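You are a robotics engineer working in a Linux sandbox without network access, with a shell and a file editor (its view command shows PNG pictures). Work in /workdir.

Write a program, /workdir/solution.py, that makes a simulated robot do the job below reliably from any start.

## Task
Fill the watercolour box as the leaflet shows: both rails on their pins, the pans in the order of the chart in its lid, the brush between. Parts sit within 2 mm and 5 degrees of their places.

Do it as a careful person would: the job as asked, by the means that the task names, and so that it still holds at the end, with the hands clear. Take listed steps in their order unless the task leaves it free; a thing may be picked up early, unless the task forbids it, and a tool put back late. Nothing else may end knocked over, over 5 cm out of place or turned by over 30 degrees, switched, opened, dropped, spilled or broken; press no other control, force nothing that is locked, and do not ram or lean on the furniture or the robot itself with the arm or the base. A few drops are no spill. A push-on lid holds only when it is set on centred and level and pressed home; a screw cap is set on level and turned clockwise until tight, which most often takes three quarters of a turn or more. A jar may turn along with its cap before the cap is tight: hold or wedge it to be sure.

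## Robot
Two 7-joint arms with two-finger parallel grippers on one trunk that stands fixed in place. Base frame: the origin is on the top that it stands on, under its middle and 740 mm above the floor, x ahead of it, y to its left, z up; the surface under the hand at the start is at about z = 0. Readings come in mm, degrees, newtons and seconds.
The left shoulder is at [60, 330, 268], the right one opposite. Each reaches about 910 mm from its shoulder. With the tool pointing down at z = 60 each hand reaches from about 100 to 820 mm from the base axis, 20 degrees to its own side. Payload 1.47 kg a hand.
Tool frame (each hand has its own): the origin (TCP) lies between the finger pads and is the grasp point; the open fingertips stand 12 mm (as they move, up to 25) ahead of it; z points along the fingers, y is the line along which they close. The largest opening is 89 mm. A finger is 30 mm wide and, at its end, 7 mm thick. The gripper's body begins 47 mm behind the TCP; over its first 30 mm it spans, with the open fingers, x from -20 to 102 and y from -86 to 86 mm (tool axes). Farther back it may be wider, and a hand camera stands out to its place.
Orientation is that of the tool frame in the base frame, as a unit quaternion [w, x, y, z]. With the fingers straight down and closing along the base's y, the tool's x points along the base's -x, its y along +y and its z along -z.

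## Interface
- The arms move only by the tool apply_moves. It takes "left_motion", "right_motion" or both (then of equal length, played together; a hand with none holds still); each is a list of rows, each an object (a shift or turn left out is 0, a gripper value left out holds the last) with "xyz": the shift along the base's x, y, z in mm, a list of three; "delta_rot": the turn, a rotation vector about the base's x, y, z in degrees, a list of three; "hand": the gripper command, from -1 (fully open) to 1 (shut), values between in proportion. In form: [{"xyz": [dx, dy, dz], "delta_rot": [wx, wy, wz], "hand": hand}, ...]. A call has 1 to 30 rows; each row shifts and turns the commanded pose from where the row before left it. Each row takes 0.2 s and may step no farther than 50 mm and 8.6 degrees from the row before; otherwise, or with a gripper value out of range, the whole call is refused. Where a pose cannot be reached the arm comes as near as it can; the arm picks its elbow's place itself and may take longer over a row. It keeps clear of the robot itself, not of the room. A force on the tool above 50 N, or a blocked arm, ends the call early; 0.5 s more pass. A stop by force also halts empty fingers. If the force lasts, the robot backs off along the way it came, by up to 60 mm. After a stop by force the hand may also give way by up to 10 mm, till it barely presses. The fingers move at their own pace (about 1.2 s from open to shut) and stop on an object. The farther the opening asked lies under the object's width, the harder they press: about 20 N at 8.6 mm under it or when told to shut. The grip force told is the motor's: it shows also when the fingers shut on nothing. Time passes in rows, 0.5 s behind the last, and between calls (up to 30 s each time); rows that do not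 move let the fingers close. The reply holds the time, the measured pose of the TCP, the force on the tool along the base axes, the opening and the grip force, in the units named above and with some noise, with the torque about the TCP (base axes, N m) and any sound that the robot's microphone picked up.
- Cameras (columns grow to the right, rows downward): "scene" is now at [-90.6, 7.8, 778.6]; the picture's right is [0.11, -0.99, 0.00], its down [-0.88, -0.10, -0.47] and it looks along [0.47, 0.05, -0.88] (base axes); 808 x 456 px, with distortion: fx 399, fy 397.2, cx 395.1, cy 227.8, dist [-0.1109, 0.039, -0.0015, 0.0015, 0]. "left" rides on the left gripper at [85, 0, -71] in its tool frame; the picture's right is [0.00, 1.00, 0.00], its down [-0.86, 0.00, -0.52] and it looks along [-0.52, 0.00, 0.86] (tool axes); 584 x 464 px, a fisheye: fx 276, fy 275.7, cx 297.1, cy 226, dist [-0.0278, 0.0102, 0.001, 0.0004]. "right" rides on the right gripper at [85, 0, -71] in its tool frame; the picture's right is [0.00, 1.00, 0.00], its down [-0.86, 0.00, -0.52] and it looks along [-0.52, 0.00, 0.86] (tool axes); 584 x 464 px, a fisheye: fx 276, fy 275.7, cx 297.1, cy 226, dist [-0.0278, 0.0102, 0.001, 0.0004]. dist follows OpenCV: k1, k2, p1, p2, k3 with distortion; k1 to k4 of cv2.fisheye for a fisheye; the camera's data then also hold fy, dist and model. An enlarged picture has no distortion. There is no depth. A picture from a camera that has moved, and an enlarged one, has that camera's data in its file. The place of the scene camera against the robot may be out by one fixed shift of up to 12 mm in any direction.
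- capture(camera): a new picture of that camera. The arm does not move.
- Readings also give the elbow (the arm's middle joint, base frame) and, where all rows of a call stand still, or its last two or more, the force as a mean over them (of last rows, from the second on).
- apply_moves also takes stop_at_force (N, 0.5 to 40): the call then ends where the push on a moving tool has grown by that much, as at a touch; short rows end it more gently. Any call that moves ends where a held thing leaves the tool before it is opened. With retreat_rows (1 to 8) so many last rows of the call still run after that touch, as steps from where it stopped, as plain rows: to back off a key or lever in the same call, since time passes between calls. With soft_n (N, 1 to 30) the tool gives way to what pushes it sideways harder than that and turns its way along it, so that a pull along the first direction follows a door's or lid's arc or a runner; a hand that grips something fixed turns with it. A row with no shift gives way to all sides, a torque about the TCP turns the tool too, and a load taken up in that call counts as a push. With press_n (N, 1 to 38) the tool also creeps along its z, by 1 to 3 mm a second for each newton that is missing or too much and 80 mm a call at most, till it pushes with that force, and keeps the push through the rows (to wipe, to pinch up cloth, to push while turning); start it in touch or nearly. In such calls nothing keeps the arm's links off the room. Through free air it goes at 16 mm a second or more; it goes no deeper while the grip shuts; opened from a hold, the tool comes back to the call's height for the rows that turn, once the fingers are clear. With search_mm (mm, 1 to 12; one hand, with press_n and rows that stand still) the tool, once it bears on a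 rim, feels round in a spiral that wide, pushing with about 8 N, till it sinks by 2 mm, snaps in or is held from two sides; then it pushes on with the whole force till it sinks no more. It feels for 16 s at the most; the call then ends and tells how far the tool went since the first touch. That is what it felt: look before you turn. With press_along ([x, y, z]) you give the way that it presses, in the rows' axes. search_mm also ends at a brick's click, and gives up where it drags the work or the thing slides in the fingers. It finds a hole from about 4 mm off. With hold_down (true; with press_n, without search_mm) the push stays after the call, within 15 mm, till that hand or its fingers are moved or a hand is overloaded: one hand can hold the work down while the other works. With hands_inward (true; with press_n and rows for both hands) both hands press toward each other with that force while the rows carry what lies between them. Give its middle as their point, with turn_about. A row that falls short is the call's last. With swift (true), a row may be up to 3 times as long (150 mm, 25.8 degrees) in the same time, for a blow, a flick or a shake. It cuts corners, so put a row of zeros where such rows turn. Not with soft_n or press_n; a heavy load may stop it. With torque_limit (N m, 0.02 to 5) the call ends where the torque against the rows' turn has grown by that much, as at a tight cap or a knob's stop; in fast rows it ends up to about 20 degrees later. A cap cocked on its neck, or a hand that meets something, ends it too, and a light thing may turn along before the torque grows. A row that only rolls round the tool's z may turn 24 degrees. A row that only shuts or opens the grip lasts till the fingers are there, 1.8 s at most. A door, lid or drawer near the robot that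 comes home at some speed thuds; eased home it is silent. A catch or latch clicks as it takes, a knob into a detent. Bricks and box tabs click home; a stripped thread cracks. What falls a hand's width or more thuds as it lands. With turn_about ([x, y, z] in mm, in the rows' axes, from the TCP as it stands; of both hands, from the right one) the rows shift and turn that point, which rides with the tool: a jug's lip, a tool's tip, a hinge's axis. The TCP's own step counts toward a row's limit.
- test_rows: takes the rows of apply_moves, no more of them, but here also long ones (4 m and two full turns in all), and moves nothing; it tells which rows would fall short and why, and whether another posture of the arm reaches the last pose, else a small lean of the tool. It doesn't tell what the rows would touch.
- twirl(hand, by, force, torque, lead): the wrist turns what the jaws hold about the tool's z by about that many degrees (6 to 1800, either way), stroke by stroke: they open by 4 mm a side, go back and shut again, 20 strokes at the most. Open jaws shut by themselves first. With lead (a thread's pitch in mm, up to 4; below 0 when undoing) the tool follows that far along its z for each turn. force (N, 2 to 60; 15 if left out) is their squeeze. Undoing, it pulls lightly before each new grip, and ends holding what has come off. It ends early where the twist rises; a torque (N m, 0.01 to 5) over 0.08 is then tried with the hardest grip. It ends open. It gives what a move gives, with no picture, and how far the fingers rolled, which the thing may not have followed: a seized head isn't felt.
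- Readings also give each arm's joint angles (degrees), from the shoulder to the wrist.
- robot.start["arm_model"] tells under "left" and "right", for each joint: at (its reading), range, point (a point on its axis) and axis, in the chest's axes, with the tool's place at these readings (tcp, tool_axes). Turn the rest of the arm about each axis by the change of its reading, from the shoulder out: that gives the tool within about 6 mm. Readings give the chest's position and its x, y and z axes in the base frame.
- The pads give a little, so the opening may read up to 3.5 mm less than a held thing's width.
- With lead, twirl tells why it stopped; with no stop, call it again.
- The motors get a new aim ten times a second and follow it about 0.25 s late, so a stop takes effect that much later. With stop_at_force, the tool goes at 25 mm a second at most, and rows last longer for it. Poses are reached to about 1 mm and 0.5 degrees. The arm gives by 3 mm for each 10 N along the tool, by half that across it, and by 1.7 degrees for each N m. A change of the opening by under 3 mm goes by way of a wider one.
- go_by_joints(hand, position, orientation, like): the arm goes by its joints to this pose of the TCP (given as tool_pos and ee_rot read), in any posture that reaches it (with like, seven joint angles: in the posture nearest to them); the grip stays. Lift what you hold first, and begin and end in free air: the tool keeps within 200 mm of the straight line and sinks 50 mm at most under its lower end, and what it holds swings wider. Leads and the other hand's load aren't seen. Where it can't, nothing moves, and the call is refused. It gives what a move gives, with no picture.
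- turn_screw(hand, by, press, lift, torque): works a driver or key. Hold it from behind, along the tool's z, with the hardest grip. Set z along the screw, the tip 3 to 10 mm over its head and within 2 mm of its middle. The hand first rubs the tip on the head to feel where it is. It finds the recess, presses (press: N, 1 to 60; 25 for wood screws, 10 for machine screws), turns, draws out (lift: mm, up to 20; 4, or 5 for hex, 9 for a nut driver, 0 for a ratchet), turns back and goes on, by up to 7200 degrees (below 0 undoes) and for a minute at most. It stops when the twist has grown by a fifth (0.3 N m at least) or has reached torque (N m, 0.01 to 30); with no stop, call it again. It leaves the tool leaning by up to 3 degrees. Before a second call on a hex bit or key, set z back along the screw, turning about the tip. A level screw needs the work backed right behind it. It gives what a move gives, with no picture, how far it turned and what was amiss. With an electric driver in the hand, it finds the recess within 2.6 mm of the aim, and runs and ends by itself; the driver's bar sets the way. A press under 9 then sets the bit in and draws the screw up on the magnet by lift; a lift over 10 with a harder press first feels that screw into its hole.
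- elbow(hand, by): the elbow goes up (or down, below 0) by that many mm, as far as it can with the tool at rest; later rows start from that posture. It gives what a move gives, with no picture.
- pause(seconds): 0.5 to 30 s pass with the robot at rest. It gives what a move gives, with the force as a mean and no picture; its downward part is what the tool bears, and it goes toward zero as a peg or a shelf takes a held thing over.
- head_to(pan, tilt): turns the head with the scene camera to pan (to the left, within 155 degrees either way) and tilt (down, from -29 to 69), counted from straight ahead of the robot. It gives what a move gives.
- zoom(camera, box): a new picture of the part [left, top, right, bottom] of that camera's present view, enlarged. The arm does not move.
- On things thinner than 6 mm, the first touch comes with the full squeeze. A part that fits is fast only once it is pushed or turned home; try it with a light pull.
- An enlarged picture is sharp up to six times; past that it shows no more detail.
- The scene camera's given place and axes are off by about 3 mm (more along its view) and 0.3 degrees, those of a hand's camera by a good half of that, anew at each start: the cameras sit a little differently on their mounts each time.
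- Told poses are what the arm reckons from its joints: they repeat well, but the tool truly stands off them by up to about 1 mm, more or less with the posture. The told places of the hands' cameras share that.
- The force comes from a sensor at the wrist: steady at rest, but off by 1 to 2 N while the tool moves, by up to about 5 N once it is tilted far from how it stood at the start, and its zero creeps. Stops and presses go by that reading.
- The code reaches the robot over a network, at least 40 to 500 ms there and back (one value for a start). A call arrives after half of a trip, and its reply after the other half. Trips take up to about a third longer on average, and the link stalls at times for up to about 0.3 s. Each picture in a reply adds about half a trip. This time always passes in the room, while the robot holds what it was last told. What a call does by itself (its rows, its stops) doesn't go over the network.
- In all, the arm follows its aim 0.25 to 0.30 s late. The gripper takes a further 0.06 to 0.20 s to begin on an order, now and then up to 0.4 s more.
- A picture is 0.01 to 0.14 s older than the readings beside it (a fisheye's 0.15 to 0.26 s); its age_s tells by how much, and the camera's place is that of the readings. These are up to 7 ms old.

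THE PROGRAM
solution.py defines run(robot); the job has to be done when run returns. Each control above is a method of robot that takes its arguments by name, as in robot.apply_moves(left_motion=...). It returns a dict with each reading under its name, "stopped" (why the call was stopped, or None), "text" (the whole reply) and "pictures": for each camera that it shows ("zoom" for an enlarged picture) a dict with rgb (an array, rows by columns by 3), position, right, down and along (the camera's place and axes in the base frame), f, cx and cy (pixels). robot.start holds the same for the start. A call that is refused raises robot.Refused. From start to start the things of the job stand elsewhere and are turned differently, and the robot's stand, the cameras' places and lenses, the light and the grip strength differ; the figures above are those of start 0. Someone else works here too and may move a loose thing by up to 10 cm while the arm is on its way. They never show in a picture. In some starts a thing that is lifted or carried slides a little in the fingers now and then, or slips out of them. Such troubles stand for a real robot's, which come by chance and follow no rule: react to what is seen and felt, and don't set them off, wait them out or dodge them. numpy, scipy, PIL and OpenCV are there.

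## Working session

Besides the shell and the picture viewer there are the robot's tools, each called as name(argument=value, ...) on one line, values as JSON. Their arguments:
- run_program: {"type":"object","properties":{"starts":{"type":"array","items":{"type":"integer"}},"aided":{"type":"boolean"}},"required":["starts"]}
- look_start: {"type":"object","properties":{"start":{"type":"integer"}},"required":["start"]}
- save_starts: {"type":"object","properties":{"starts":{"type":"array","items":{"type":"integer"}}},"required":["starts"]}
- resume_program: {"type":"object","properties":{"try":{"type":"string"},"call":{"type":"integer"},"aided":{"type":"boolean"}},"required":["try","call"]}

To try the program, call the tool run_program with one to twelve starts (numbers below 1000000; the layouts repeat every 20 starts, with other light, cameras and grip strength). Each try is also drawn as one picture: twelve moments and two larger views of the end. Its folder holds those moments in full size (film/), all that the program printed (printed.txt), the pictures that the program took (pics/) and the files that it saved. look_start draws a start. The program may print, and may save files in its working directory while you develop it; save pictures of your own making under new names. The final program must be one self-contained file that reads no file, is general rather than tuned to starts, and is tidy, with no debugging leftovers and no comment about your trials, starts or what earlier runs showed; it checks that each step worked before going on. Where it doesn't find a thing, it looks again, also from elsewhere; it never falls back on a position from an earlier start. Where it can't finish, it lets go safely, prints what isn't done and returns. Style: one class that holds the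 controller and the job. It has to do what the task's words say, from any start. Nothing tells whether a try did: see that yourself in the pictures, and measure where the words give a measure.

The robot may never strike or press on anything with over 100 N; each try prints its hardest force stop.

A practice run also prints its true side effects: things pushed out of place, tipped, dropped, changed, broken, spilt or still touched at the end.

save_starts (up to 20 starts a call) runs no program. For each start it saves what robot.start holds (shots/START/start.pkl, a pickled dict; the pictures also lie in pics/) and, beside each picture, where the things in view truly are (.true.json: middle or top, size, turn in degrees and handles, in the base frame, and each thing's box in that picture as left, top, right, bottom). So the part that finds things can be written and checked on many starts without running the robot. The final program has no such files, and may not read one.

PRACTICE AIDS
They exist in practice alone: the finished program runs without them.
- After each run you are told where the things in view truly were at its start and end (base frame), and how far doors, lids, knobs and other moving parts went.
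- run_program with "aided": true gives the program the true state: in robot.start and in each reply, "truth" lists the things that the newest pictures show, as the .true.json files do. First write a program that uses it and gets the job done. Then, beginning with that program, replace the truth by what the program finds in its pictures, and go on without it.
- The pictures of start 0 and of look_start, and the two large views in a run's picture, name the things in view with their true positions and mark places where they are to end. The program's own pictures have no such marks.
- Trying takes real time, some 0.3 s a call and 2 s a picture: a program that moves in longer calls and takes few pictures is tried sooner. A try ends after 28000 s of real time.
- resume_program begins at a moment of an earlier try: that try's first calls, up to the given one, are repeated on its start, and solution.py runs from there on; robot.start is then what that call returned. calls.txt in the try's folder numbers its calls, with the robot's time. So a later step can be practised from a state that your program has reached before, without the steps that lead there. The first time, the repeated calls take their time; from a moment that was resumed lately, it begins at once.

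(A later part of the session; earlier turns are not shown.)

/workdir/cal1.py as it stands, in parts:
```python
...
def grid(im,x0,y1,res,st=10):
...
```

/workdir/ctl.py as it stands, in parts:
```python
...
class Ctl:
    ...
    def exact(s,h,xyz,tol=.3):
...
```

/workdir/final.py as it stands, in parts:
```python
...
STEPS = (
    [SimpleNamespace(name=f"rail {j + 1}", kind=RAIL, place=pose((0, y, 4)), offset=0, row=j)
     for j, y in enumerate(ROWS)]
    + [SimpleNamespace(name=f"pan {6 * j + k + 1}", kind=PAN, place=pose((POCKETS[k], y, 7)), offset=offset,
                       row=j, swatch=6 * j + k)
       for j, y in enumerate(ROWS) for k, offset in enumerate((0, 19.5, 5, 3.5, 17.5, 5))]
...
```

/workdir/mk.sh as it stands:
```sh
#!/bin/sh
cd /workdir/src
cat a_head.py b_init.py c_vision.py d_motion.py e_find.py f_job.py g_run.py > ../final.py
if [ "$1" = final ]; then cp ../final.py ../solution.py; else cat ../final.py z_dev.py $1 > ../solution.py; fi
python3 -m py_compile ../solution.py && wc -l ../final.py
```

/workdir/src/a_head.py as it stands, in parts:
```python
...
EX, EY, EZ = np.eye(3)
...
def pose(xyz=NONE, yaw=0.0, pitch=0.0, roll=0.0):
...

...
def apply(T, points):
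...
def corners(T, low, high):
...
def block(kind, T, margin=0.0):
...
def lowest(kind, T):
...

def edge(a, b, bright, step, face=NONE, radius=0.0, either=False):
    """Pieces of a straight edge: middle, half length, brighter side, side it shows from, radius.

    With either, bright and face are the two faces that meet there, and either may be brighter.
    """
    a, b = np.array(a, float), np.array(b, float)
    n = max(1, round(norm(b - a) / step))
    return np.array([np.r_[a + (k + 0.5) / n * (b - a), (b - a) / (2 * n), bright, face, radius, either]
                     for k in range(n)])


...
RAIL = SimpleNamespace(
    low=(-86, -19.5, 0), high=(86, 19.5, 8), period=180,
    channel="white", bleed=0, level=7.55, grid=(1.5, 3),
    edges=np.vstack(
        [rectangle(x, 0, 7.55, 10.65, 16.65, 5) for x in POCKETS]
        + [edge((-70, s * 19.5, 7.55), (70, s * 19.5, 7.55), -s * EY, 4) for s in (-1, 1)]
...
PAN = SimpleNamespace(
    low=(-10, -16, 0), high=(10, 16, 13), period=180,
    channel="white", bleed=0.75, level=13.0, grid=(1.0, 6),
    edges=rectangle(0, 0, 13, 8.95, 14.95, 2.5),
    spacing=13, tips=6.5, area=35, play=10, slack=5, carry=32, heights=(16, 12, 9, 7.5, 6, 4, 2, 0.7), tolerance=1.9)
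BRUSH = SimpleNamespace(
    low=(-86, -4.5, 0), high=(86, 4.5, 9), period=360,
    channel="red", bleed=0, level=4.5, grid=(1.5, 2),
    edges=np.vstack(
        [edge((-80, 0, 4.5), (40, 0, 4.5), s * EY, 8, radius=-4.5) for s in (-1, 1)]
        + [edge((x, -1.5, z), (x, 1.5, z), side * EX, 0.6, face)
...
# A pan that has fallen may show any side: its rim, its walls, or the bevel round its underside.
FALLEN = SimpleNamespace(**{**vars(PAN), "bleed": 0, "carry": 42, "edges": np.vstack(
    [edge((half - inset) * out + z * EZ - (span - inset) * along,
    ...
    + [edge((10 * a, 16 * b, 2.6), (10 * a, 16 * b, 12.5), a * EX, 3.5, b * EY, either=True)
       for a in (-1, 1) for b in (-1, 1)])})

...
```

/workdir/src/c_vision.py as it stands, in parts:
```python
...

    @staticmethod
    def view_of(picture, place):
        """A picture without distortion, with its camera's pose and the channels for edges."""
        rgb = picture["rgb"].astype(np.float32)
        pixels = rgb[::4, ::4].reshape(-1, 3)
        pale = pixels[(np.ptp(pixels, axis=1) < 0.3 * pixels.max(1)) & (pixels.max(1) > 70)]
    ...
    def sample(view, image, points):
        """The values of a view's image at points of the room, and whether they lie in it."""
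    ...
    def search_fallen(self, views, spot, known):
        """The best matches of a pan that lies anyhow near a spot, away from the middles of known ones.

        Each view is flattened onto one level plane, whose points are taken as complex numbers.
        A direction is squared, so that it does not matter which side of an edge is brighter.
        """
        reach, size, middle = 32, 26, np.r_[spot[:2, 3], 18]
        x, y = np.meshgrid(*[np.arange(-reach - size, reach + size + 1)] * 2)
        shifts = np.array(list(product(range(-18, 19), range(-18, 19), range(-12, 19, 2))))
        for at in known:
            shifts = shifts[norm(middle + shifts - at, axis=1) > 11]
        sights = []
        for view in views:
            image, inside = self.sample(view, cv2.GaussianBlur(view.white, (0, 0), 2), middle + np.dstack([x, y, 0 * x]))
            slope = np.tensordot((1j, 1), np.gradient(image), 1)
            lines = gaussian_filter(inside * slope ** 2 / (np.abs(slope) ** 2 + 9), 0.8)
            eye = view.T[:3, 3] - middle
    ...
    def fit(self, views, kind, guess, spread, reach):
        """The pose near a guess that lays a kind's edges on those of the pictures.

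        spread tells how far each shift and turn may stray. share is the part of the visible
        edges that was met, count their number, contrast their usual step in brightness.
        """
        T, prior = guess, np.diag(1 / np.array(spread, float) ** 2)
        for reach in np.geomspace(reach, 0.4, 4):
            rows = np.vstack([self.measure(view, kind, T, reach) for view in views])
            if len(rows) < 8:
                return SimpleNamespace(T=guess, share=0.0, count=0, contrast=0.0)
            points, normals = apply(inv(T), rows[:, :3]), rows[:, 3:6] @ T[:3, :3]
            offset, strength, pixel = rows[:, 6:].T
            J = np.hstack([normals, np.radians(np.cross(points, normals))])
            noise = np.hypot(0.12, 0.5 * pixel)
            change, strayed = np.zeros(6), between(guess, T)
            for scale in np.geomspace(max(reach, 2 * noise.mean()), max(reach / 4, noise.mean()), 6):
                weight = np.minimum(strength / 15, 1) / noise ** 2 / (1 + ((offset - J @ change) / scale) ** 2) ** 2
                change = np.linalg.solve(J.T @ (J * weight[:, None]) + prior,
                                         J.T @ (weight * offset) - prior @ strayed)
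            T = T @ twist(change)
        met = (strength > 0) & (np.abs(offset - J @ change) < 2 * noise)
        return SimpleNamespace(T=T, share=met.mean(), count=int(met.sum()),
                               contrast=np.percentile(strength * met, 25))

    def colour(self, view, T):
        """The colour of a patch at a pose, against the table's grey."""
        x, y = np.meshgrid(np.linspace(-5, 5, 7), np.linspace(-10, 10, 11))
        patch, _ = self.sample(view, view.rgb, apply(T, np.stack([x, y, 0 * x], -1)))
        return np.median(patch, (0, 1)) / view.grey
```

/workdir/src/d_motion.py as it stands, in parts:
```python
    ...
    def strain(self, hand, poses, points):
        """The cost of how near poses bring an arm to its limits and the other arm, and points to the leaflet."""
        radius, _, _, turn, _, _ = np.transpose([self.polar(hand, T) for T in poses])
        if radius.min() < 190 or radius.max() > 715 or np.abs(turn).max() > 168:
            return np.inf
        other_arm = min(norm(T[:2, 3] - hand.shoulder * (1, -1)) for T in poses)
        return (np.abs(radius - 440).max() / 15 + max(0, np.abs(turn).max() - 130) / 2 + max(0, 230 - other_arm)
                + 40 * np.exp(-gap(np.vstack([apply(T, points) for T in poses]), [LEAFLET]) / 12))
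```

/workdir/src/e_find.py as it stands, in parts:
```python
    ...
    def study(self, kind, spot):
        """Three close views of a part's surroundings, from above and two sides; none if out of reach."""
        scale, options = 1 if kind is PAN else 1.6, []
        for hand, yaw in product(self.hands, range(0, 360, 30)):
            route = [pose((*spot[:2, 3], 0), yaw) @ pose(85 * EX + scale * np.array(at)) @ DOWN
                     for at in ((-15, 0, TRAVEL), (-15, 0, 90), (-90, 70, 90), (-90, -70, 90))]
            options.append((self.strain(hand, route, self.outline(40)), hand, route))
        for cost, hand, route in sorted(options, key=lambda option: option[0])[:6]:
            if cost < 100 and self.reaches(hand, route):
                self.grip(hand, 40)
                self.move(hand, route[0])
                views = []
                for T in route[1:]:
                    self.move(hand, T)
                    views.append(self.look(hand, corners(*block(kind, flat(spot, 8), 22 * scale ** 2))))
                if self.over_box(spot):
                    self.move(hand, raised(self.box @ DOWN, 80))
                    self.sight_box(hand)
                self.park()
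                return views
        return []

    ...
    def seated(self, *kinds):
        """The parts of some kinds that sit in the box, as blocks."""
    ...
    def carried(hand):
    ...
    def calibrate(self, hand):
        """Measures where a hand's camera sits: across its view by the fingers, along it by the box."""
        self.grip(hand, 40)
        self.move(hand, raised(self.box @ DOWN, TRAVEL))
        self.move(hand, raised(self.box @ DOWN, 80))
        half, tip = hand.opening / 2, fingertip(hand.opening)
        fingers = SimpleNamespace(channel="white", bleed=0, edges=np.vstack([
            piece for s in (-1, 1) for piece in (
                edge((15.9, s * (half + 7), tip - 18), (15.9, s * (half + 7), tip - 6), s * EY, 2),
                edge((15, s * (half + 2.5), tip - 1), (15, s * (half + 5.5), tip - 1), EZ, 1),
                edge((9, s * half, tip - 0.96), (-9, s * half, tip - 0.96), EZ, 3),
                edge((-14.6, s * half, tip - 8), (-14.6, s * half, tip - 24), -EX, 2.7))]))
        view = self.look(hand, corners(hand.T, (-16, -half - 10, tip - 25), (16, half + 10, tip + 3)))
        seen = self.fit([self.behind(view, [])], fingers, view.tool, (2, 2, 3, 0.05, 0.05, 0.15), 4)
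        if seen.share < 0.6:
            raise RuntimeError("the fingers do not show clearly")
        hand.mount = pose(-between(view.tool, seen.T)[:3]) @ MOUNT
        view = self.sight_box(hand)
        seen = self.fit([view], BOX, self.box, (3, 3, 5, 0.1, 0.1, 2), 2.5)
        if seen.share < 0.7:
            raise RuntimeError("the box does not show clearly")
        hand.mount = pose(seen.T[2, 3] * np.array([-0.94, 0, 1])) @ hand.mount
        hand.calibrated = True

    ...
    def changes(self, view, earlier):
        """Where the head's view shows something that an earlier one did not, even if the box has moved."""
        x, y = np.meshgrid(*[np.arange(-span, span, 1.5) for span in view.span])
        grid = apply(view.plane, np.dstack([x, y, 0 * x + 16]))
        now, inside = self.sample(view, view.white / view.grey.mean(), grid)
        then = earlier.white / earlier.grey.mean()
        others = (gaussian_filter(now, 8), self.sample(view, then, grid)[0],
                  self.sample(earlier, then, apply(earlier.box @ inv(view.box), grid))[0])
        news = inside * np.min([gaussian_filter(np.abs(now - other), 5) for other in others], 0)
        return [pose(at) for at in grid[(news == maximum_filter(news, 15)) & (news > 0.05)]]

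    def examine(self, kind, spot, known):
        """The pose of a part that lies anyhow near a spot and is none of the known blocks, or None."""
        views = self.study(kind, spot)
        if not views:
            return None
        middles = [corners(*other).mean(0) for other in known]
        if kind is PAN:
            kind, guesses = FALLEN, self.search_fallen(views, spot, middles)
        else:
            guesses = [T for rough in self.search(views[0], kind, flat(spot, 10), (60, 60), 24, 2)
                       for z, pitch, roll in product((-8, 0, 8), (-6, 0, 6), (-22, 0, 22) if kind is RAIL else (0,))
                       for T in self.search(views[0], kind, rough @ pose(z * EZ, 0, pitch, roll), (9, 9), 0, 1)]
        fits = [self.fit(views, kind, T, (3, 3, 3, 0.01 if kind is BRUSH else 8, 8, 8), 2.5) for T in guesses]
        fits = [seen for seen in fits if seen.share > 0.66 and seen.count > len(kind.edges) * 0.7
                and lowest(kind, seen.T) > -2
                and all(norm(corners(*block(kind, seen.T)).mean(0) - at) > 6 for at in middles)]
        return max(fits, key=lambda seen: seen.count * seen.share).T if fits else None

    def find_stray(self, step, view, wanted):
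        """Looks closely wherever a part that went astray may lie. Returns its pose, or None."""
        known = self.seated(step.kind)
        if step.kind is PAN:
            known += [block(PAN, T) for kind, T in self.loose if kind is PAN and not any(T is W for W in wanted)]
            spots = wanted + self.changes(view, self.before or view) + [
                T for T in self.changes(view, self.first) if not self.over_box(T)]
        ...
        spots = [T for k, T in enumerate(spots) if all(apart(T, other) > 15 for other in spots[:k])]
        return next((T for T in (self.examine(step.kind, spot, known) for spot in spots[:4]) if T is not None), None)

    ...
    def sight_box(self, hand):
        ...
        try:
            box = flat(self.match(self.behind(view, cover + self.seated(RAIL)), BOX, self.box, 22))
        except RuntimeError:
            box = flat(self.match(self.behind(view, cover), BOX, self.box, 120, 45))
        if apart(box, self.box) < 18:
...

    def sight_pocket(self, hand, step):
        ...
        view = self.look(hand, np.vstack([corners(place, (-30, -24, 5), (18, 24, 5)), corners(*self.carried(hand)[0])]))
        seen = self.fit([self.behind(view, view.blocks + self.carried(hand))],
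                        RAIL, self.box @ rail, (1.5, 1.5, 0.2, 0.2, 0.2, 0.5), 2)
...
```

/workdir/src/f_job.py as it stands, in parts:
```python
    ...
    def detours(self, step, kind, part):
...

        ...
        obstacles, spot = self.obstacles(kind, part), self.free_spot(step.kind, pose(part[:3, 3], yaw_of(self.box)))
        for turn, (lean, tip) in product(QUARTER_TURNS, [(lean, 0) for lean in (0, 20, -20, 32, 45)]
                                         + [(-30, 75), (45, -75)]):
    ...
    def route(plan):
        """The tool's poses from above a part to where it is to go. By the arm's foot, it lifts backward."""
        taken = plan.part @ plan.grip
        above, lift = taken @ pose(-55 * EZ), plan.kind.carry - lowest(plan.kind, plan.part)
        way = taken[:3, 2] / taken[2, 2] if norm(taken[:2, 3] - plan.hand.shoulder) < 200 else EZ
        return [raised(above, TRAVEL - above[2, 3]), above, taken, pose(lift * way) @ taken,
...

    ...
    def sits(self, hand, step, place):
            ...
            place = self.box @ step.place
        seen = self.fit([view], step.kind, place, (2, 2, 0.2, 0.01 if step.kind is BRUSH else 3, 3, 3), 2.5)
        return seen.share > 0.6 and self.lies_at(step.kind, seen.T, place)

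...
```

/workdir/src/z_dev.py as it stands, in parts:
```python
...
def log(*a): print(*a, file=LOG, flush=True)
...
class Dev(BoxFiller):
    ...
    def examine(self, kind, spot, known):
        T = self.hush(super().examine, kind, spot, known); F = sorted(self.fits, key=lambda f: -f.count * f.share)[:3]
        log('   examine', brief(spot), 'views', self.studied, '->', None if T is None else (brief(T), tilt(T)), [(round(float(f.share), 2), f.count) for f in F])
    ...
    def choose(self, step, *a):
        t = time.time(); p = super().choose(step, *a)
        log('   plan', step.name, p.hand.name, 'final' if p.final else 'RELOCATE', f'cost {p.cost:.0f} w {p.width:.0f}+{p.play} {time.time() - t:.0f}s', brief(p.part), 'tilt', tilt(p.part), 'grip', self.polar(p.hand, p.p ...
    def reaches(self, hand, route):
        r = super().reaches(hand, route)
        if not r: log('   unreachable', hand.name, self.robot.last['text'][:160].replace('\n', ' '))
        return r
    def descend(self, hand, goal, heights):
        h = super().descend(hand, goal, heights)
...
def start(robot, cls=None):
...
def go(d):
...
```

View /workdir/m0.png

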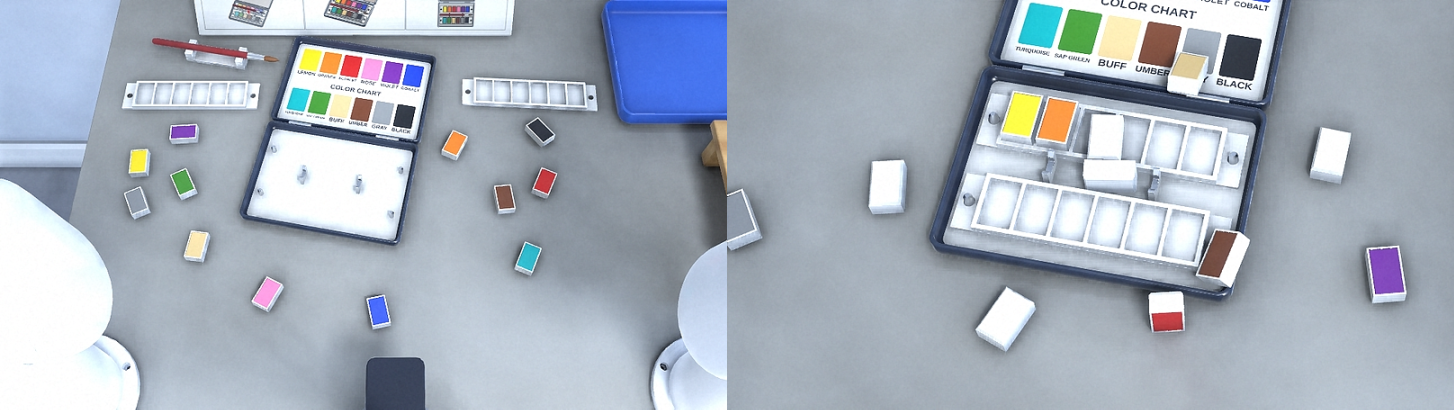

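```bash
cd /workdir; cat runs/019_start0/stages.txt | head -30; cat src/x_drop.py; grep -n "plan\|STOPPED\|== " runs/019_start0/log.txt | cut -c1-200 | head -40; ls runs/019_start0/film
```

```text
stages 0.0,-0.0>-0.2,0.1,16.0 f0.2 | 0.1,-0.0>-0.3,0.2,10.2 f0.2 | 0.2,-0.1>0.7,0.1,6.0 f0.2 | -0.0,-0.1>-0.5,0.0,3.1 f0.2 | 0.1,-0.1>0.7,-0.2,1.2 f0.3 | -0.0,-0.1>-0.2,0.0,0.3 f0.3
stages 0.0,0.0>-0.5,-0.2,18.8 f0.3 | 0.1,0.1>0.5,0.1,14.3 f0.3 | -0.0,0.0>0.5,0.2,11.4 f0.3 | -0.2,-0.0>0.4,0.1,8.9 f0.1 | -0.3,-0.0>-0.6,0.1,7.0 f0.5 | -0.1,-0.1>0.1,0.3,5.0 f0.3 | -0.1,-0.1>0.1,0.2,2.5 f0.3
stages 0.0,0.0>-0.1,0.0,15.8 f0.5 | 0.0,-0.0>0.1,-0.3,10.2 f0.5 | 0.0,0.1>-0.1,-0.3,6.2 f0.4 | 0.1,0.1>-0.2,-0.3,3.4 f0.7 | 0.1,0.2>-0.1,-0.1,0.9 f0.4 | 0.2,0.2>-0.2,-0.2,0.1 f0.4
stages 0.0,0.0>0.1,-0.1,17.6 f0.8 | -0.0,0.0>-0.0,-0.1,14.0 f0.5 | -0.0,0.1>-0.0,-0.0,11.1 f0.5 | 0.0,0.1>-1.0,0.3,9.0 f0.6 | 0.3,0.0>0.3,0.3,7.0 f0.7 | 0.2,-0.1>0.3,0.2,4.5 f0.4 | 0.1,-0.1>-0.0,-0.1,3.5 f1.7
stages 0.0,0.0>0.2,-0.3,16.0 f0.4 | -0.1,0.1>0.4,0.1,10.4 f0.2 | -0.2,0.1>0.4,-0.1,5.5 f0.2 | -0.3,0.1>-0.0,0.1,3.3 f0.3 | -0.3,0.1>0.1,0.1,1.1 f0.3 | -0.3,0.1>0.1,0.1,0.1 f0.3
stages -0.0,0.0>-0.2,-0.4,16.1 f0.2 | 0.1,0.1>-0.3,-0.1,11.7 f0.3 | 0.1,0.1>0.6,-0.3,9.3 f0.5 | -0.0,0.2>-0.2,0.1,7.3 f0.3 | 0.0,0.2>0.4,-0.2,6.3 f0.2 | -0.1,0.2>0.4,-0.4,3.8 f0.2 | -0.2,0.4>0.3,-0.1,1.5 f0.2 | -0.3,0.4>0.5,-0.0,0.6 f0.3
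stages 0.0,0.0>0.1,0.7,16.4 f0.3 | -0.0,-0.2>0.3,0.2,10.1 f0.2 | -0.1,-0.3>-0.3,-0.6,6.2 f0.3 | -0.0,-0.1>0.3,0.1,3.0 f0.3 | -0.1,-0.1>0.3,0.4,1.0 f0.3 | -0.2,-0.2>-0.3,-0.7,0.1 f0.3
stages 0.0,0.0>-0.2,-0.4,16.4 f0.2 | 0.1,0.1>-0.5,-0.4,12.1 f0.2 | 0.2,0.2>-0.5,-0.3,8.9 f0.3 | 0.4,0.3>-0.6,-0.1,8.0 f0.3 | 0.6,0.3>0.4,-0.2,5.6 f0.3 | 0.4,0.4>0.4,-0.2,3.5 f0.1 | 0.3,0.5>0.1,-0.2,1.4 f0.4 | 0.3,0.5>0.0,-0.2,0.6 f0.3
stages 0.0,0.0>-0.0,0.2,15.9 f0.5 | 0.0,-0.1>0.1,-0.1,10.2 f0.6 | -0.0,-0.0>0.0,-0.1,5.6 f0.3 | -0.0,-0.0>0.4,-0.3,3.0 f0.5 | -0.2,0.1>0.3,-0.2,0.7 f0.5 | -0.3,0.2>0.1,-0.1,-0.4 f0.7
stages 0.0,0.0>0.1,0.1,16.3 f0.3 | -0.0,-0.0>-0.2,0.2,10.3 f0.3 | 0.0,-0.1>0.1,-0.1,6.3 f0.2 | -0.0,-0.1>-0.2,0.2,3.1 f0.4 | 0.0,-0.1>0.0,0.2,1.3 f0.4 | 0.0,-0.2>0.0,0.1,0.2 f0.4
stages -0.0,0.0>-0.4,-0.3,15.4 f0.5 | 0.1,0.1>-0.0,-0.1,10.1 f0.4 | 0.1,0.1>0.2,-0.1,5.8 f0.6 | 0.1,0.1>0.6,-0.0,2.8 f0.4 | -0.1,0.1>-0.4,0.0,1.8 f0.6 | 0.0,0.1>-0.2,0.2,0.4 f0.7
stages 0.0,0.0>0.2,-0.1,16.2 f0.6 | -0.1,0.0>-0.3,0.1,9.6 f0.5 | 0.0,0.0>0.1,0.0,6.3 f0.5 | -0.0,0.0>-0.0,-0.2,3.3 f0.8 | -0.0,0.1>0.2,-0.0,1.4 f0.6 | -0.1,0.1>-0.2,-0.1,0.3 f0.5
stages 0.0,0.0>0.2,-0.1,16.7 f0.3 | -0.1,0.0>0.6,0.0,10.7 f0.6 | -0.2,0.0>0.1,-0.1,6.3 f0.3 | -0.3,0.0>-0.1,-0.1,3.1 f0.3 | -0.2,0.1>0.0,-0.2,1.1 f0.5 | -0.2,0.1>-0.2,0.2,0.4 f0.3
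stages -0.0,0.0>0.3,-0.1,16.3 f0.4 | -0.1,0.0>0.0,-0.3,10.3 f0.5 | -0.1,0.1>0.3,-0.0,6.1 f0.5 | -0.2,0.1>0.2,-0.0,3.2 f0.4 | -0.2,0.1>0.4,0.1,1.2 f0.2 | -0.3,0.1>-0.8,0.0,-0.1 f0.4
stages -0.0,0.0>0.2,-0.2,15.5 f0.7 | -0.1,0.1>0.3,-0.0,9.9 f0.3 | -0.2,0.1>0.2,0.1,5.8 f0.3 | -0.2,0.0>-0.8,-0.5,3.2 f0.4 | 0.0,0.2>0.2,0.1,1.4 f0.4 | -0.0,0.1>0.0,0.0,0.2 f0.4
stages 0.0,0.0>-0.1,-0.4,15.9 f0.7 | 0.0,0.1>-0.2,-0.4,10.1 f0.5 | 0.1,0.2>-0.4,-0.1,5.9 f0.4 | 0.2,0.3>-0.3,-0.2,2.7 f0.6 | 0.3,0.3>-0.2,0.3,0.5 f0.6 | 0.4,0.3>-0.2,0.3,0.5 f0.5
stages 0.0,0.0>-0.1,0.1,15.3 f0.7 | 0.0,-0.0>0.1,0.8,9.7 f1.0 | -0.0,-0.3>0.3,0.5,5.7 f1.0 | -0.1,-0.4>0.4,0.2,3.2 f0.9 | -0.2,-0.5>-0.2,-0.2,0.7 f1.0 | -0.2,-0.4>0.3,-0.0,-0.3 f1.2

def run(robot):
    d = Dev(Counting(robot)); d.views = []; d.jpgs = []; d.t0 = time.time()
    rng = np.random.default_rng(int(abs(robot.start['left_tool_pos'][0]) * 10))
    try:
        d.robot.head_to(pan=0, tilt=62)
        d.head = d.robot.capture(camera="scene")["pictures"]["scene"]
        for step in STEPS[:4]:
            for _ in range(3):
                try: d.attempt(step)
                except RuntimeError as e: d.recover()
                if step in d.done: break
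        for h in d.hands: d.park(h)
        view = d.overlook(corners(*TABLE)); d.find_box(view, TABLE[0], TABLE[2][:2])
        pans = d.find_loose(view, PAN, TABLE[0], TABLE[2][:2])[:10]
        spots = [(95 + 2, 45, 0), (-95 - 5, -30, 0), (95 + 6, -10, 20), (50, -67 - 4, 10), (-30, -67 - 9, 0), (92 - 4, -40, 15), (-22, 20, 20), (30, -3, 30), (-20, -35, 25), (40, 75, 0)]
        for T, s in zip(pans, spots):
            try:
                plan = d.choose(STEPS[4], [T], [(P, PAN.low, PAN.high) for P in pans])
                if not plan.hand.calibrated: d.calibrate(plan.hand); d.rise(plan.hand, TRAVEL)
                d.pick(plan, PAN); h = plan.hand
                d.carry(h, d.box @ pose((s[0] + rng.normal() * 1.5, s[1] + rng.normal() * 1.5, 0), s[2] * rng.uniform(-1, 1)))
                h.load = None; d.grip(h, 37); d.rise(h, TRAVEL); d.park(h)
                print('dropped', s, d.robot.n)
            except RuntimeError as e: print(e); d.recover()
        for h in d.hands: d.park(h)
        d.overlook(corners(d.box, (-150, -120, 0), (150, 120, 0)))
    except Exception: print(traceback.format_exc()[-900:])
    finally: d.save()
1:== rail 1 call 2 t 2
6:   plan left final [435.35 266.13   0.   -90.16] grip [380.74  -9.66  27.8   99.5    0.     0.  ] goal [ 339.49   74.9     4.   -100.58] 121.80430680395233
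24:== rail 2 call 41 t 64
29:   plan right final [ 437.76 -168.19    0.    -93.07] grip [410.96  23.19  27.8   63.74   0.     0.  ] goal [ 279.25   86.19    4.   -100.64] 17.141393062737848
47:== pan 1 call 79 t 120
51:   plan left final [333.75 314.24   0.   -85.03] grip [274.21  -3.3   31.4   98.27   0.     0.  ] goal [ 349.29  132.47    7.   -100.66] 113.66869094015175
65:== pan 2 call 113 t 168
69:   plan right final [ 358.9   -68.96    0.   -116.49] grip [378.88  40.01  31.4   23.5    0.     0.  ] goal [ 344.97  109.47    7.   -100.66] 23.14324038680573
73:== pan 2 call 122 t 187
77:   plan left final [ 367.27 -127.38    0.     55.52] grip [544.12 -54.2   31.4  -70.28   0.     0.  ] goal [ 344.98  109.47    7.   -100.65] 119.7727979056304
93:   plan right final [147.77  21.66   0.   -77.69] grip [357.97  75.63  31.4   26.68   0.     0.  ] goal [ 340.62   86.44    7.   -100.66] 23.543136229170557
100:   plan left final [ 210.18 -146.74    0.   -114.35] grip [503.57 -72.89  31.4  138.54   0.     0.  ] goal [ 340.62   86.44    7.   -100.66] 120.95715121578064
107:   plan left final [ 374.92  265.63    0.   -175.6 ] grip [316.63 -11.8   31.4   16.2    0.     0.  ] goal [ 340.62   86.44    7.   -100.66] 120.95715121578064
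114:   plan left final [ 306.58 -174.28    0.   -114.95] grip [564.5  -64.34  31.4  129.39   0.     0.  ] goal [ 340.62   86.44    7.   -100.66] 120.95715121578064
121:   plan right final [305.17 256.65   0.   -61.86] grip [632.67  66.97  31.4   51.17   0.     0.  ] goal [ 340.62   86.44    7.   -100.66] 23.543136229170557
128:   plan right final [ 285.18 -124.91    0.    -83.85] grip [301.66  41.56  31.4   54.59   0.     0.  ] goal [ 340.62   86.44    7.   -100.66] 23.543136229170557
135:   plan right final [ 377.56 -175.48    0.    -53.16] grip [354.14  25.15  31.4  101.68   0.     0.  ] goal [ 340.62   86.44    7.   -100.66] 23.543136229170557
142:   plan left final [ 167.89  144.67    0.   -116.97] grip [217.2  -60.9   31.4  123.94   0.     0.  ] goal [ 340.62   86.44    7.   -100.66] 120.95715121578064
149:   plan left final [567.45 -74.43   0.   179.82] grip [ 644.98  -38.83   31.4  -141.35    0.      0.  ] goal [ 340.62   86.44    7.   -100.66] -59.04284878421936
160:   plan left RELOCATE [225.06 230.25   0.   -97.04] grip [241.97 -50.36  32.02 -46.68 -20.     0.  ] goal [ 230.    -60.      0.   -100.66] -28.581908038894028
00_0s.png
01_22s.png
02_45s.png
03_82s.png
04_106s.png
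05_135s.png
06_172s.png
07_222s.png
08_280s.png
09_370s.png
10_457s.png
11_562s.png
```

View /workdir/runs/019_start0/film.png

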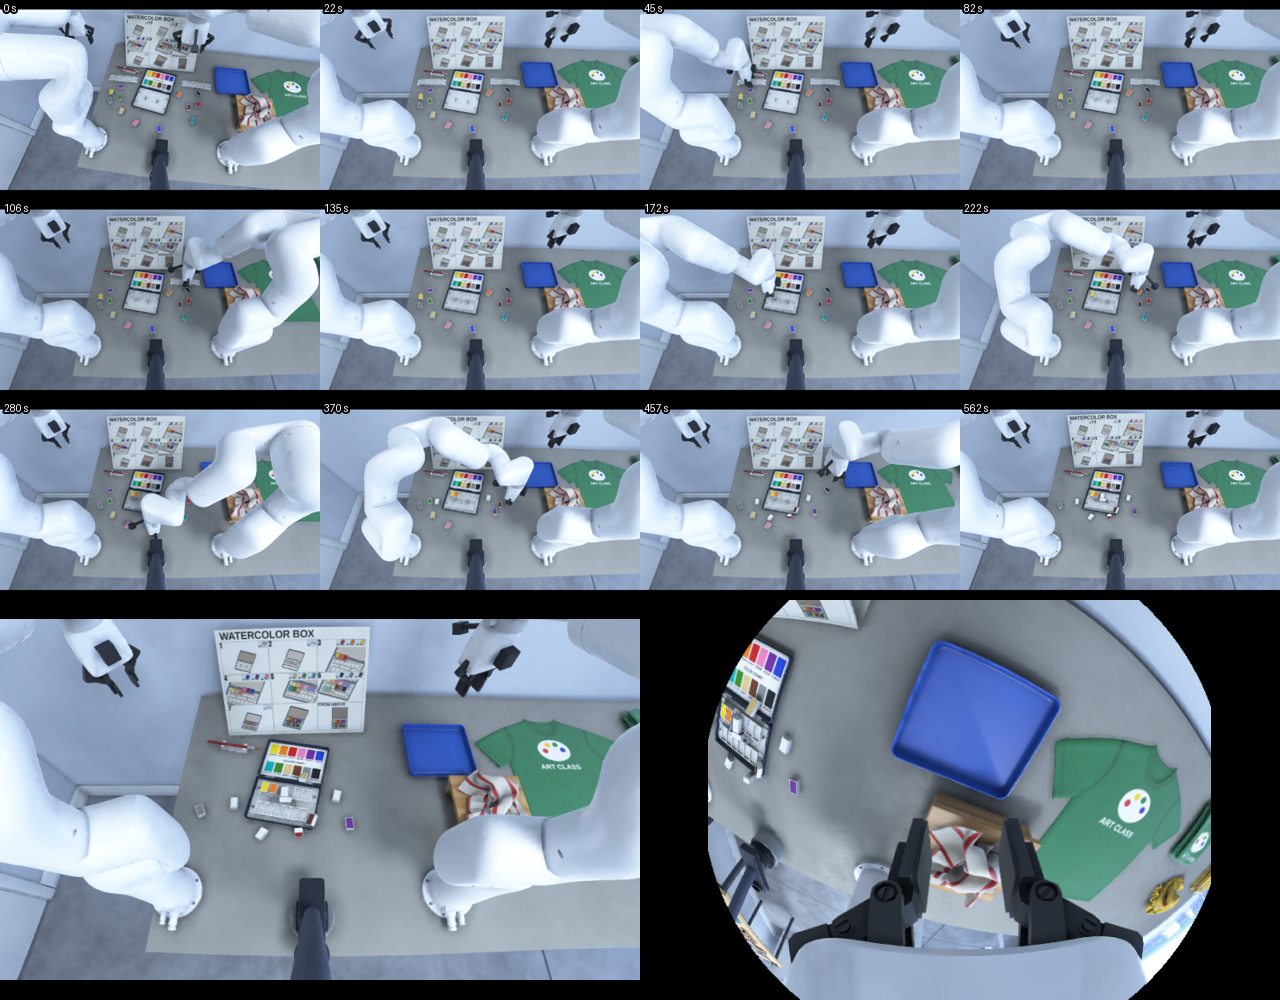

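```bash
cd /workdir; python3 - <<'E'
def sub(p,*pairs):
    t=open('src/'+p).read()
    for a,b in pairs:
        assert t.count(a)==1,(p,a,t.count(a)); t=t.replace(a,b)
    open('src/'+p,'w').write(t)
sub('a_head.py',
('''def edge(a, b,''','''def altered(thing, **changes):
    return SimpleNamespace(**{**vars(thing), **changes})


def edge(a, b,'''),
('''FALLEN = SimpleNamespace(**{**vars(PAN), "bleed": 0, "carry": 42, "edges": np.vstack(''','''FALLEN = altered(PAN, bleed=0, carry=42, edges=np.vstack('''),
('''for b in (-1, 1)])})''','''for b in (-1, 1)]))'''))
sub('c_vision.py',
("reach, size, middle = 32, 26,","reach, size, middle = 36, 26,"),
("range(-18, 19), range(-18, 19)","range(-22, 23), range(-22, 23)"),
('''    def colour(self, view, T):''','''    def reconcile(self, views, kind, T, spread):
        """A fit made anew after shifting each view a little toward it, as the arm's places are not exact."""
        shifts = [(T - self.fit([view], kind, T, (0.4, 0.4, 0.4, 0.01, 0.01, 0.01), 1).T)[:3, 3] for view in views]
        return self.fit([altered(view, T=pose(shift) @ view.T) for view, shift in zip(views, shifts)],
                        kind, T, spread, 1)

    def colour(self, view, T):'''))
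sub('d_motion.py',
("radius.min() < 190 or","radius.min() < 180 or"),
("return (np.abs(radius - 440).max() / 15 + max(0, np.abs(turn).max() - 130) / 2 + max(0, 230 - other_arm)\n","return (np.abs(radius - 440).max() / 15 + max(0, 210 - radius.min())\n                + max(0, np.abs(turn).max() - 130) / 2 + max(0, 230 - other_arm)\n"))
sub('e_find.py',
('''    @staticmethod
    def behind(view, blocks):
        return SimpleNamespace(**{**vars(view), "blocks": blocks})

''',''),
("self.behind(view, [])","altered(view, blocks=[])"),
("self.behind(view, cover + self.seated(RAIL))","altered(view, blocks=cover + self.seated(RAIL))"),
("self.behind(view, cover)","altered(view, blocks=cover)"),
("self.behind(view, view.blocks + self.carried(hand))","altered(view, blocks=view.blocks + self.carried(hand))"),
("22 * scale ** 2","24 * scale ** 2"),
('''        now, inside = self.sample(view, view.white / view.grey.mean(), grid)
        then = earlier.white / earlier.grey.mean()
        others = (gaussian_filter(now, 8), self.sample(view, then, grid)[0],
                  self.sample(earlier, then, apply(earlier.box @ inv(view.box), grid))[0])
        news = inside * np.min([gaussian_filter(np.abs(now - other), 5) for other in others], 0)
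        return [pose(at) for at in grid[(news == maximum_filter(news, 15)) & (news > 0.05)]]
''','''        now, inside = self.sample(view, view.rgb / view.grey, grid)
        then = earlier.rgb / earlier.grey
        detail, as_table, as_box = (gaussian_filter(np.abs(now - other).max(2), 5) for other in (
            gaussian_filter(now, (8, 8, 0)), self.sample(view, then, grid)[0],
            self.sample(earlier, then, apply(earlier.box @ inv(view.box), grid))[0]))
        news = inside * np.minimum(as_table, as_box)
        return [pose(at) for at in grid[(news == maximum_filter(news, 15)) & (news > 0.12) & (detail > 0.08)]]
'''),
('''        fits = [self.fit(views, kind, T, (3, 3, 3, 0.01 if kind is BRUSH else 8, 8, 8), 2.5) for T in guesses]
        fits = [seen for seen in fits if seen.share > 0.66 and seen.count > len(kind.edges) * 0.7
                and lowest(kind, seen.T) > -2
                and all(norm(corners(*block(kind, seen.T)).mean(0) - at) > 6 for at in middles)]
        return max(fits, key=lambda seen: seen.count * seen.share).T if fits else None
''','''        spread = (3, 3, 3, 0.01 if kind is BRUSH else 8, 8, 8)
        fits = sorted((self.fit(views, kind, T, spread, 2.5) for T in guesses), key=lambda seen: -seen.merit)
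        poses = [seen.T for seen in fits if lowest(kind, seen.T) > -2
                 and all(norm(corners(*block(kind, seen.T)).mean(0) - at) > 6 for at in middles)]
        fits = sorted((self.reconcile(views, kind, T, spread) for T in poses[:10]), key=lambda seen: -seen.merit)
        return next((seen.T for seen in fits if seen.share > 0.68 and seen.count > 0.7 * len(kind.edges)), None)
'''),
("spots[:4]","spots[:5]"))
sub('c_vision.py',
("share=0.0, count=0, contrast=0.0)","share=0.0, count=0, merit=0.0, contrast=0.0)"),
("count=int(met.sum()),\n","count=int(met.sum()), merit=met.sum() * met.mean(),\n"),
("count their number, contrast their usual step in brightness.","count their number, merit the product of both, and contrast their\n        usual step in brightness."))
sub('f_job.py',
("(0, 20, -20, 32, 45)","(0, 20, -20, 32, -30, 45, 60)"),
("if norm(taken[:2, 3] - plan.hand.shoulder) < 200 else EZ","if norm(np.abs(taken[:2, 3]) - np.abs(plan.hand.shoulder)) < 200 else EZ"),
("By the arm's foot","By an arm's foot"),
('''        seen = self.fit([view], step.kind, place, (2, 2, 0.2, 0.01 if step.kind is BRUSH else 3, 3, 3), 2.5)''','''        tilt = 0.3 if step.kind is BRUSH else 3
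        seen = self.fit([view], step.kind, place, (2, 2, 0.2, tilt, tilt, 3), 2.5)'''))
sub('z_dev.py',
("F = sorted(self.fits, key=lambda f: -f.count * f.share)[:3]","F = sorted(self.fits[-37::4], key=lambda f: -f.count * f.share)[:3]"),
("        if not r: log('   unreachable', hand.name, self.robot.last['text'][:160].replace('\\n', ' '))\n","        if not r: self.unreach = getattr(self, 'unreach', 0) + 1\n"),
("{time.time() - t:.0f}s'","{time.time() - t:.0f}s u{getattr(self, \"unreach\", 0)}'"))
E
./mk.sh; grep -n "== done 12\|== done 2 " runs/026_start{3,7,6}/log.txt | awk -F: '!s[$1 substr($3,1,10)]++'
```

```text
1095 ../final.py
runs/026_start3/log.txt:49:== done 2 last placed call 88 t 144
runs/026_start3/log.txt:258:== done 12 last placed call 495 t 753
runs/026_start7/log.txt:49:== done 2 last placed call 87 t 128
runs/026_start7/log.txt:238:== done 12 last placed call 445 t 591
runs/026_start6/log.txt:49:== done 2 last placed call 87 t 142
```

```bash
cd /workdir; cat > src/x_res.py <<'E'


def run(robot):
    d = start(robot); d.done = {s.name for s in STEPS[:12]}; go(d)
E
./mk.sh x_res.py
```

```text
1095 ../final.py
```

resume_program(try="026_start7", call=445)

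```text
start 7: the program ran to its end; ended at 1076 s after 300 calls; force stops 0; side effects: none; picture: runs/028_start7/film.png
truly, at the start (base frame, mm): watercolour box middle [275.0, 69.0, 10.0], turned -96.0 degrees; pan rail middle [435.0, 263.0, 4.0], turned -90.0 degrees; pan rail middle [473.0, -165.0, 4.0], turned -100.0 degrees; yellow paint pan middle [276.0, 278.0, 7.0], turned -77.0 degrees; orange paint pan middle [388.0, -135.0, 7.0], turned -100.0 degrees; red paint pan middle [286.0, -208.0, 7.0], turned -85.0 degrees; pink paint pan middle [202.0, 234.0, 7.0], turned 87.0 degrees; purple paint pan middle [339.0, 321.0, 7.0], turned -105.0 degrees; blue paint pan middle [146.0, 9.0, 7.0], turned -69.0 degrees; teal paint pan middle [269.0, -142.0, 7.0], turned -94.0 degrees; green paint pan middle [365.0, 240.0, 7.0], turned -97.0 degrees; beige paint pan middle [285.0, 230.0, 7.0], turned -128.0 degrees; brown paint pan middle [271.0, -77.0, 7.0], turned -97.0 degrees; grey paint pan middle [126.0, 268.0, 7.0], turned -55.0 degrees; black paint pan middle [397.0, -196.0, 7.0], turned 124.0 degrees; travel brush middle [490.0, 288.0, 17.0], turned -89.0 degrees
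truly, at the end (base frame, mm): watercolour box middle [274.0, 69.0, 10.0], turned -96.0 degrees; pan rail middle [305.0, 66.0, 8.0], turned -96.0 degrees; pan rail middle [244.0, 73.0, 8.0], turned -96.0 degrees; yellow paint pan middle [311.0, 125.0, 14.0], turned -96.0 degrees; orange paint pan middle [308.0, 101.0, 14.0], turned 84.0 degrees; red paint pan middle [307.0, 78.0, 14.0], turned -96.0 degrees; pink paint pan middle [304.0, 55.0, 14.0], turned 84.0 degrees; purple paint pan middle [301.0, 31.0, 14.0], turned -96.0 degrees; blue paint pan middle [299.0, 8.0, 14.0], turned -96.0 degrees; teal paint pan middle [251.0, 131.0, 14.0], turned -96.0 degrees; green paint pan middle [248.0, 107.0, 14.0], turned -96.0 degrees; beige paint pan middle [245.0, 84.0, 14.0], turned -96.0 degrees; brown paint pan middle [243.0, 61.0, 14.0], turned -96.0 degrees; grey paint pan middle [241.0, 37.0, 14.0], turned -96.0 degrees; black paint pan middle [238.0, 15.0, 14.0], turned 83.0 degrees; travel brush middle [274.0, 70.0, 17.0], turned -96.0 degrees
Trouble: the fingers met something on the way down
pan 6 does not show in its place
The box is filled.
calls 296 real 396 done 15
```

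```bash
cd /workdir; r=$(ls -d runs/028*); awk '/done 12 last ready/{c++} c>=2' $r/log.txt | cut -c1-220 | head -50
```

```text
== done 12 last ready call 13 t 15
   box v3 True [274.2   68.78  -0.58 -96.37] share 0.98 n 167 shift [ -1.85 -11.56]
    grip 40.0 -> 40.0
     fit v[4] fingers [274.25  67.75  77.12 -96.26] d [-0.92  0.26  2.49  0.    0.   -0.03] share 0.74 n 31 c 4
     match v5 box [274.68  69.1   -0.6  -96.19] d [-0.37  0.44 -0.6   0.    0.11  0.19] share 0.97 n 119
     fit v[5] box [274.69  69.11  -0.62 -96.19] d [-0.01  0.   -0.62  0.    0.08 -0.  ] share 0.97 n 126 c 122
== done 12 last ready call 22 t 27
   box v6 True [274.67  69.1   -0.56 -96.37] share 0.98 n 167 shift [ -1.37 -11.24]
   loose pan 3 [(147, 8, -69), (396, -195, -55), (128, 267, -54)]
   loose brush 1 [(492, 288, -88)]
   plan pan 11 right RELOCATE cost 268 w 32+10 74s u50 [128.47 267.77   0.   -54.78] tilt 0.0 grip [458.  64.  30.  61.  60.   0.] goal [310. 240.   0. -96.] 0.0 [412.  57.  30.  27.  60.  -0.]
    grip 42.0 -> 41.9
     match v7 pan [125.79 268.27   0.6  -54.66] d [-1.96 -1.9   0.6   0.    0.06  0.12] share 1.00 n 32
     match v8 pan [125.6  268.05   0.64 -54.66] d [ 0.08 -0.28  0.04  0.    0.07 -0.  ] share 1.00 n 32
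    descend c90 left 1.78 [ 0.25 -0.17 -1.78  0.01  0.03  0.19] F [-0.71, -0.73, 0.52]
  TROUBLE 91 the fingers met something on the way down
== done 12 last trouble call 91 t 128
   box v9 True [274.7   69.1   -0.63 -96.37] share 0.98 n 167 shift [ -1.37 -11.24]
   loose pan 3 [(147, 8, -69), (396, -195, -55), (128, 267, -54)]
   loose brush 1 [(492, 288, -88)]
   changes v9 v6 []
   changes v9 v0 [(264, 399)]
   examine [128.5  267.81   0.   -54.74] views [] -> None []
   examine [264.5 399.   16.   -0. ] views [] -> None []
   plan pan 11 right RELOCATE cost 268 w 32+10 43s u77 [128.5  267.81   0.   -54.74] tilt 0.0 grip [456.  64.  30.  62.  60.   0.] goal [310. 240.   0. -96.] 0.0 [407.  57.  30.  27.  60.   0.]
    grip 42.0 -> 41.9
     match v10 pan [125.82 268.11   0.71 -54.66] d [-1.8  -2.02  0.71  0.    0.06  0.08] share 1.00 n 32
     match v11 pan [125.93 268.02   0.36 -54.66] d [ 0.14  0.04 -0.35  0.    0.08  0.  ] share 1.00 n 32
    descend c136 left 0.38 [ 0.46  0.32 -0.38 -0.08  0.01  0.02] F [-0.37, -0.55, 0.47]
    grip 23.5 -> 32.0
    descend c148 left 0.23 [ 0.29  0.36 -0.23 -0.13  0.03  0.11] F [-1.02, -0.3, 1.8]
    grip 37.0 -> 37.1
== done 12 last moved call 150 t 212
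   box v12 True [274.63  69.1   -0.48 -96.38] share 0.97 n 166 shift [ -1.37 -11.24]
   loose pan 3 [(147, 8, -69), (396, -195, -55), (312, 238, 83)]
   loose brush 1 [(492, 288, -88)]
   plan pan 11 right final cost 23 w 32+10 2s u77 [312.05 238.84   0.   -96.38] tilt 0.0 grip [606.  66.  31.  18.  -0.   0.] goal [240.  38.   7. -96.] 0.0 [393.  63.  38.  21.  -0.   0.]
    grip 42.0 -> 41.9
     match v13 pan [310.4  239.94  -0.02 -96.31] d [-0.91 -1.76 -0.02 -0.   -0.02  0.07] share 1.00 n 32
     match v14 pan [310.35 239.75  -0.1  -96.38] d [ 0.19 -0.03 -0.08 -0.   -0.03 -0.08] share 1.00 n 32
    descend c169 left -0.40 [-0.26  0.03  0.4  -0.16  0.01 -0.06] F [0.02, 0.24, 0.45]
    grip 23.5 -> 32.0
     match v15 box [274.56  69.81   0.1  -96.17] d [-0.7  -0.15  0.1   0.15  0.14  0.21] share 1.00 n 79
     fit v[16] rail [244.57  72.81   4.26 -96.12] d [ 0.24  0.36  0.26 -0.01 -0.1   0.05] share 0.96 n 45 c 17
     fit v[16] pan [239.58  22.41  32.4  -96.33] d [-0.22  0.02  0.03 -0.03  1.13  0.04] share 1.00 n 22 c 110
     fit v[16] pan [239.58  22.4   32.38 -96.33] d [-0.21  0.03  0.   -0.02  0.    0.04] share 1.00 n 22 c 110
    descend c184 left 1.05 [ 0.21 -0.1  -1.05 -0.31 -0.07  0.2 ] F [-0.13, 0.35, 0.24]
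    grip 37.0 -> 37.1
     fit v[17] pan [241.15  37.84   7.33 -96.19] d [ 0.04  0.33  0.02 -0.05 -0.15 -0.06] share 1.00 n 32 c 125
   sits True
```

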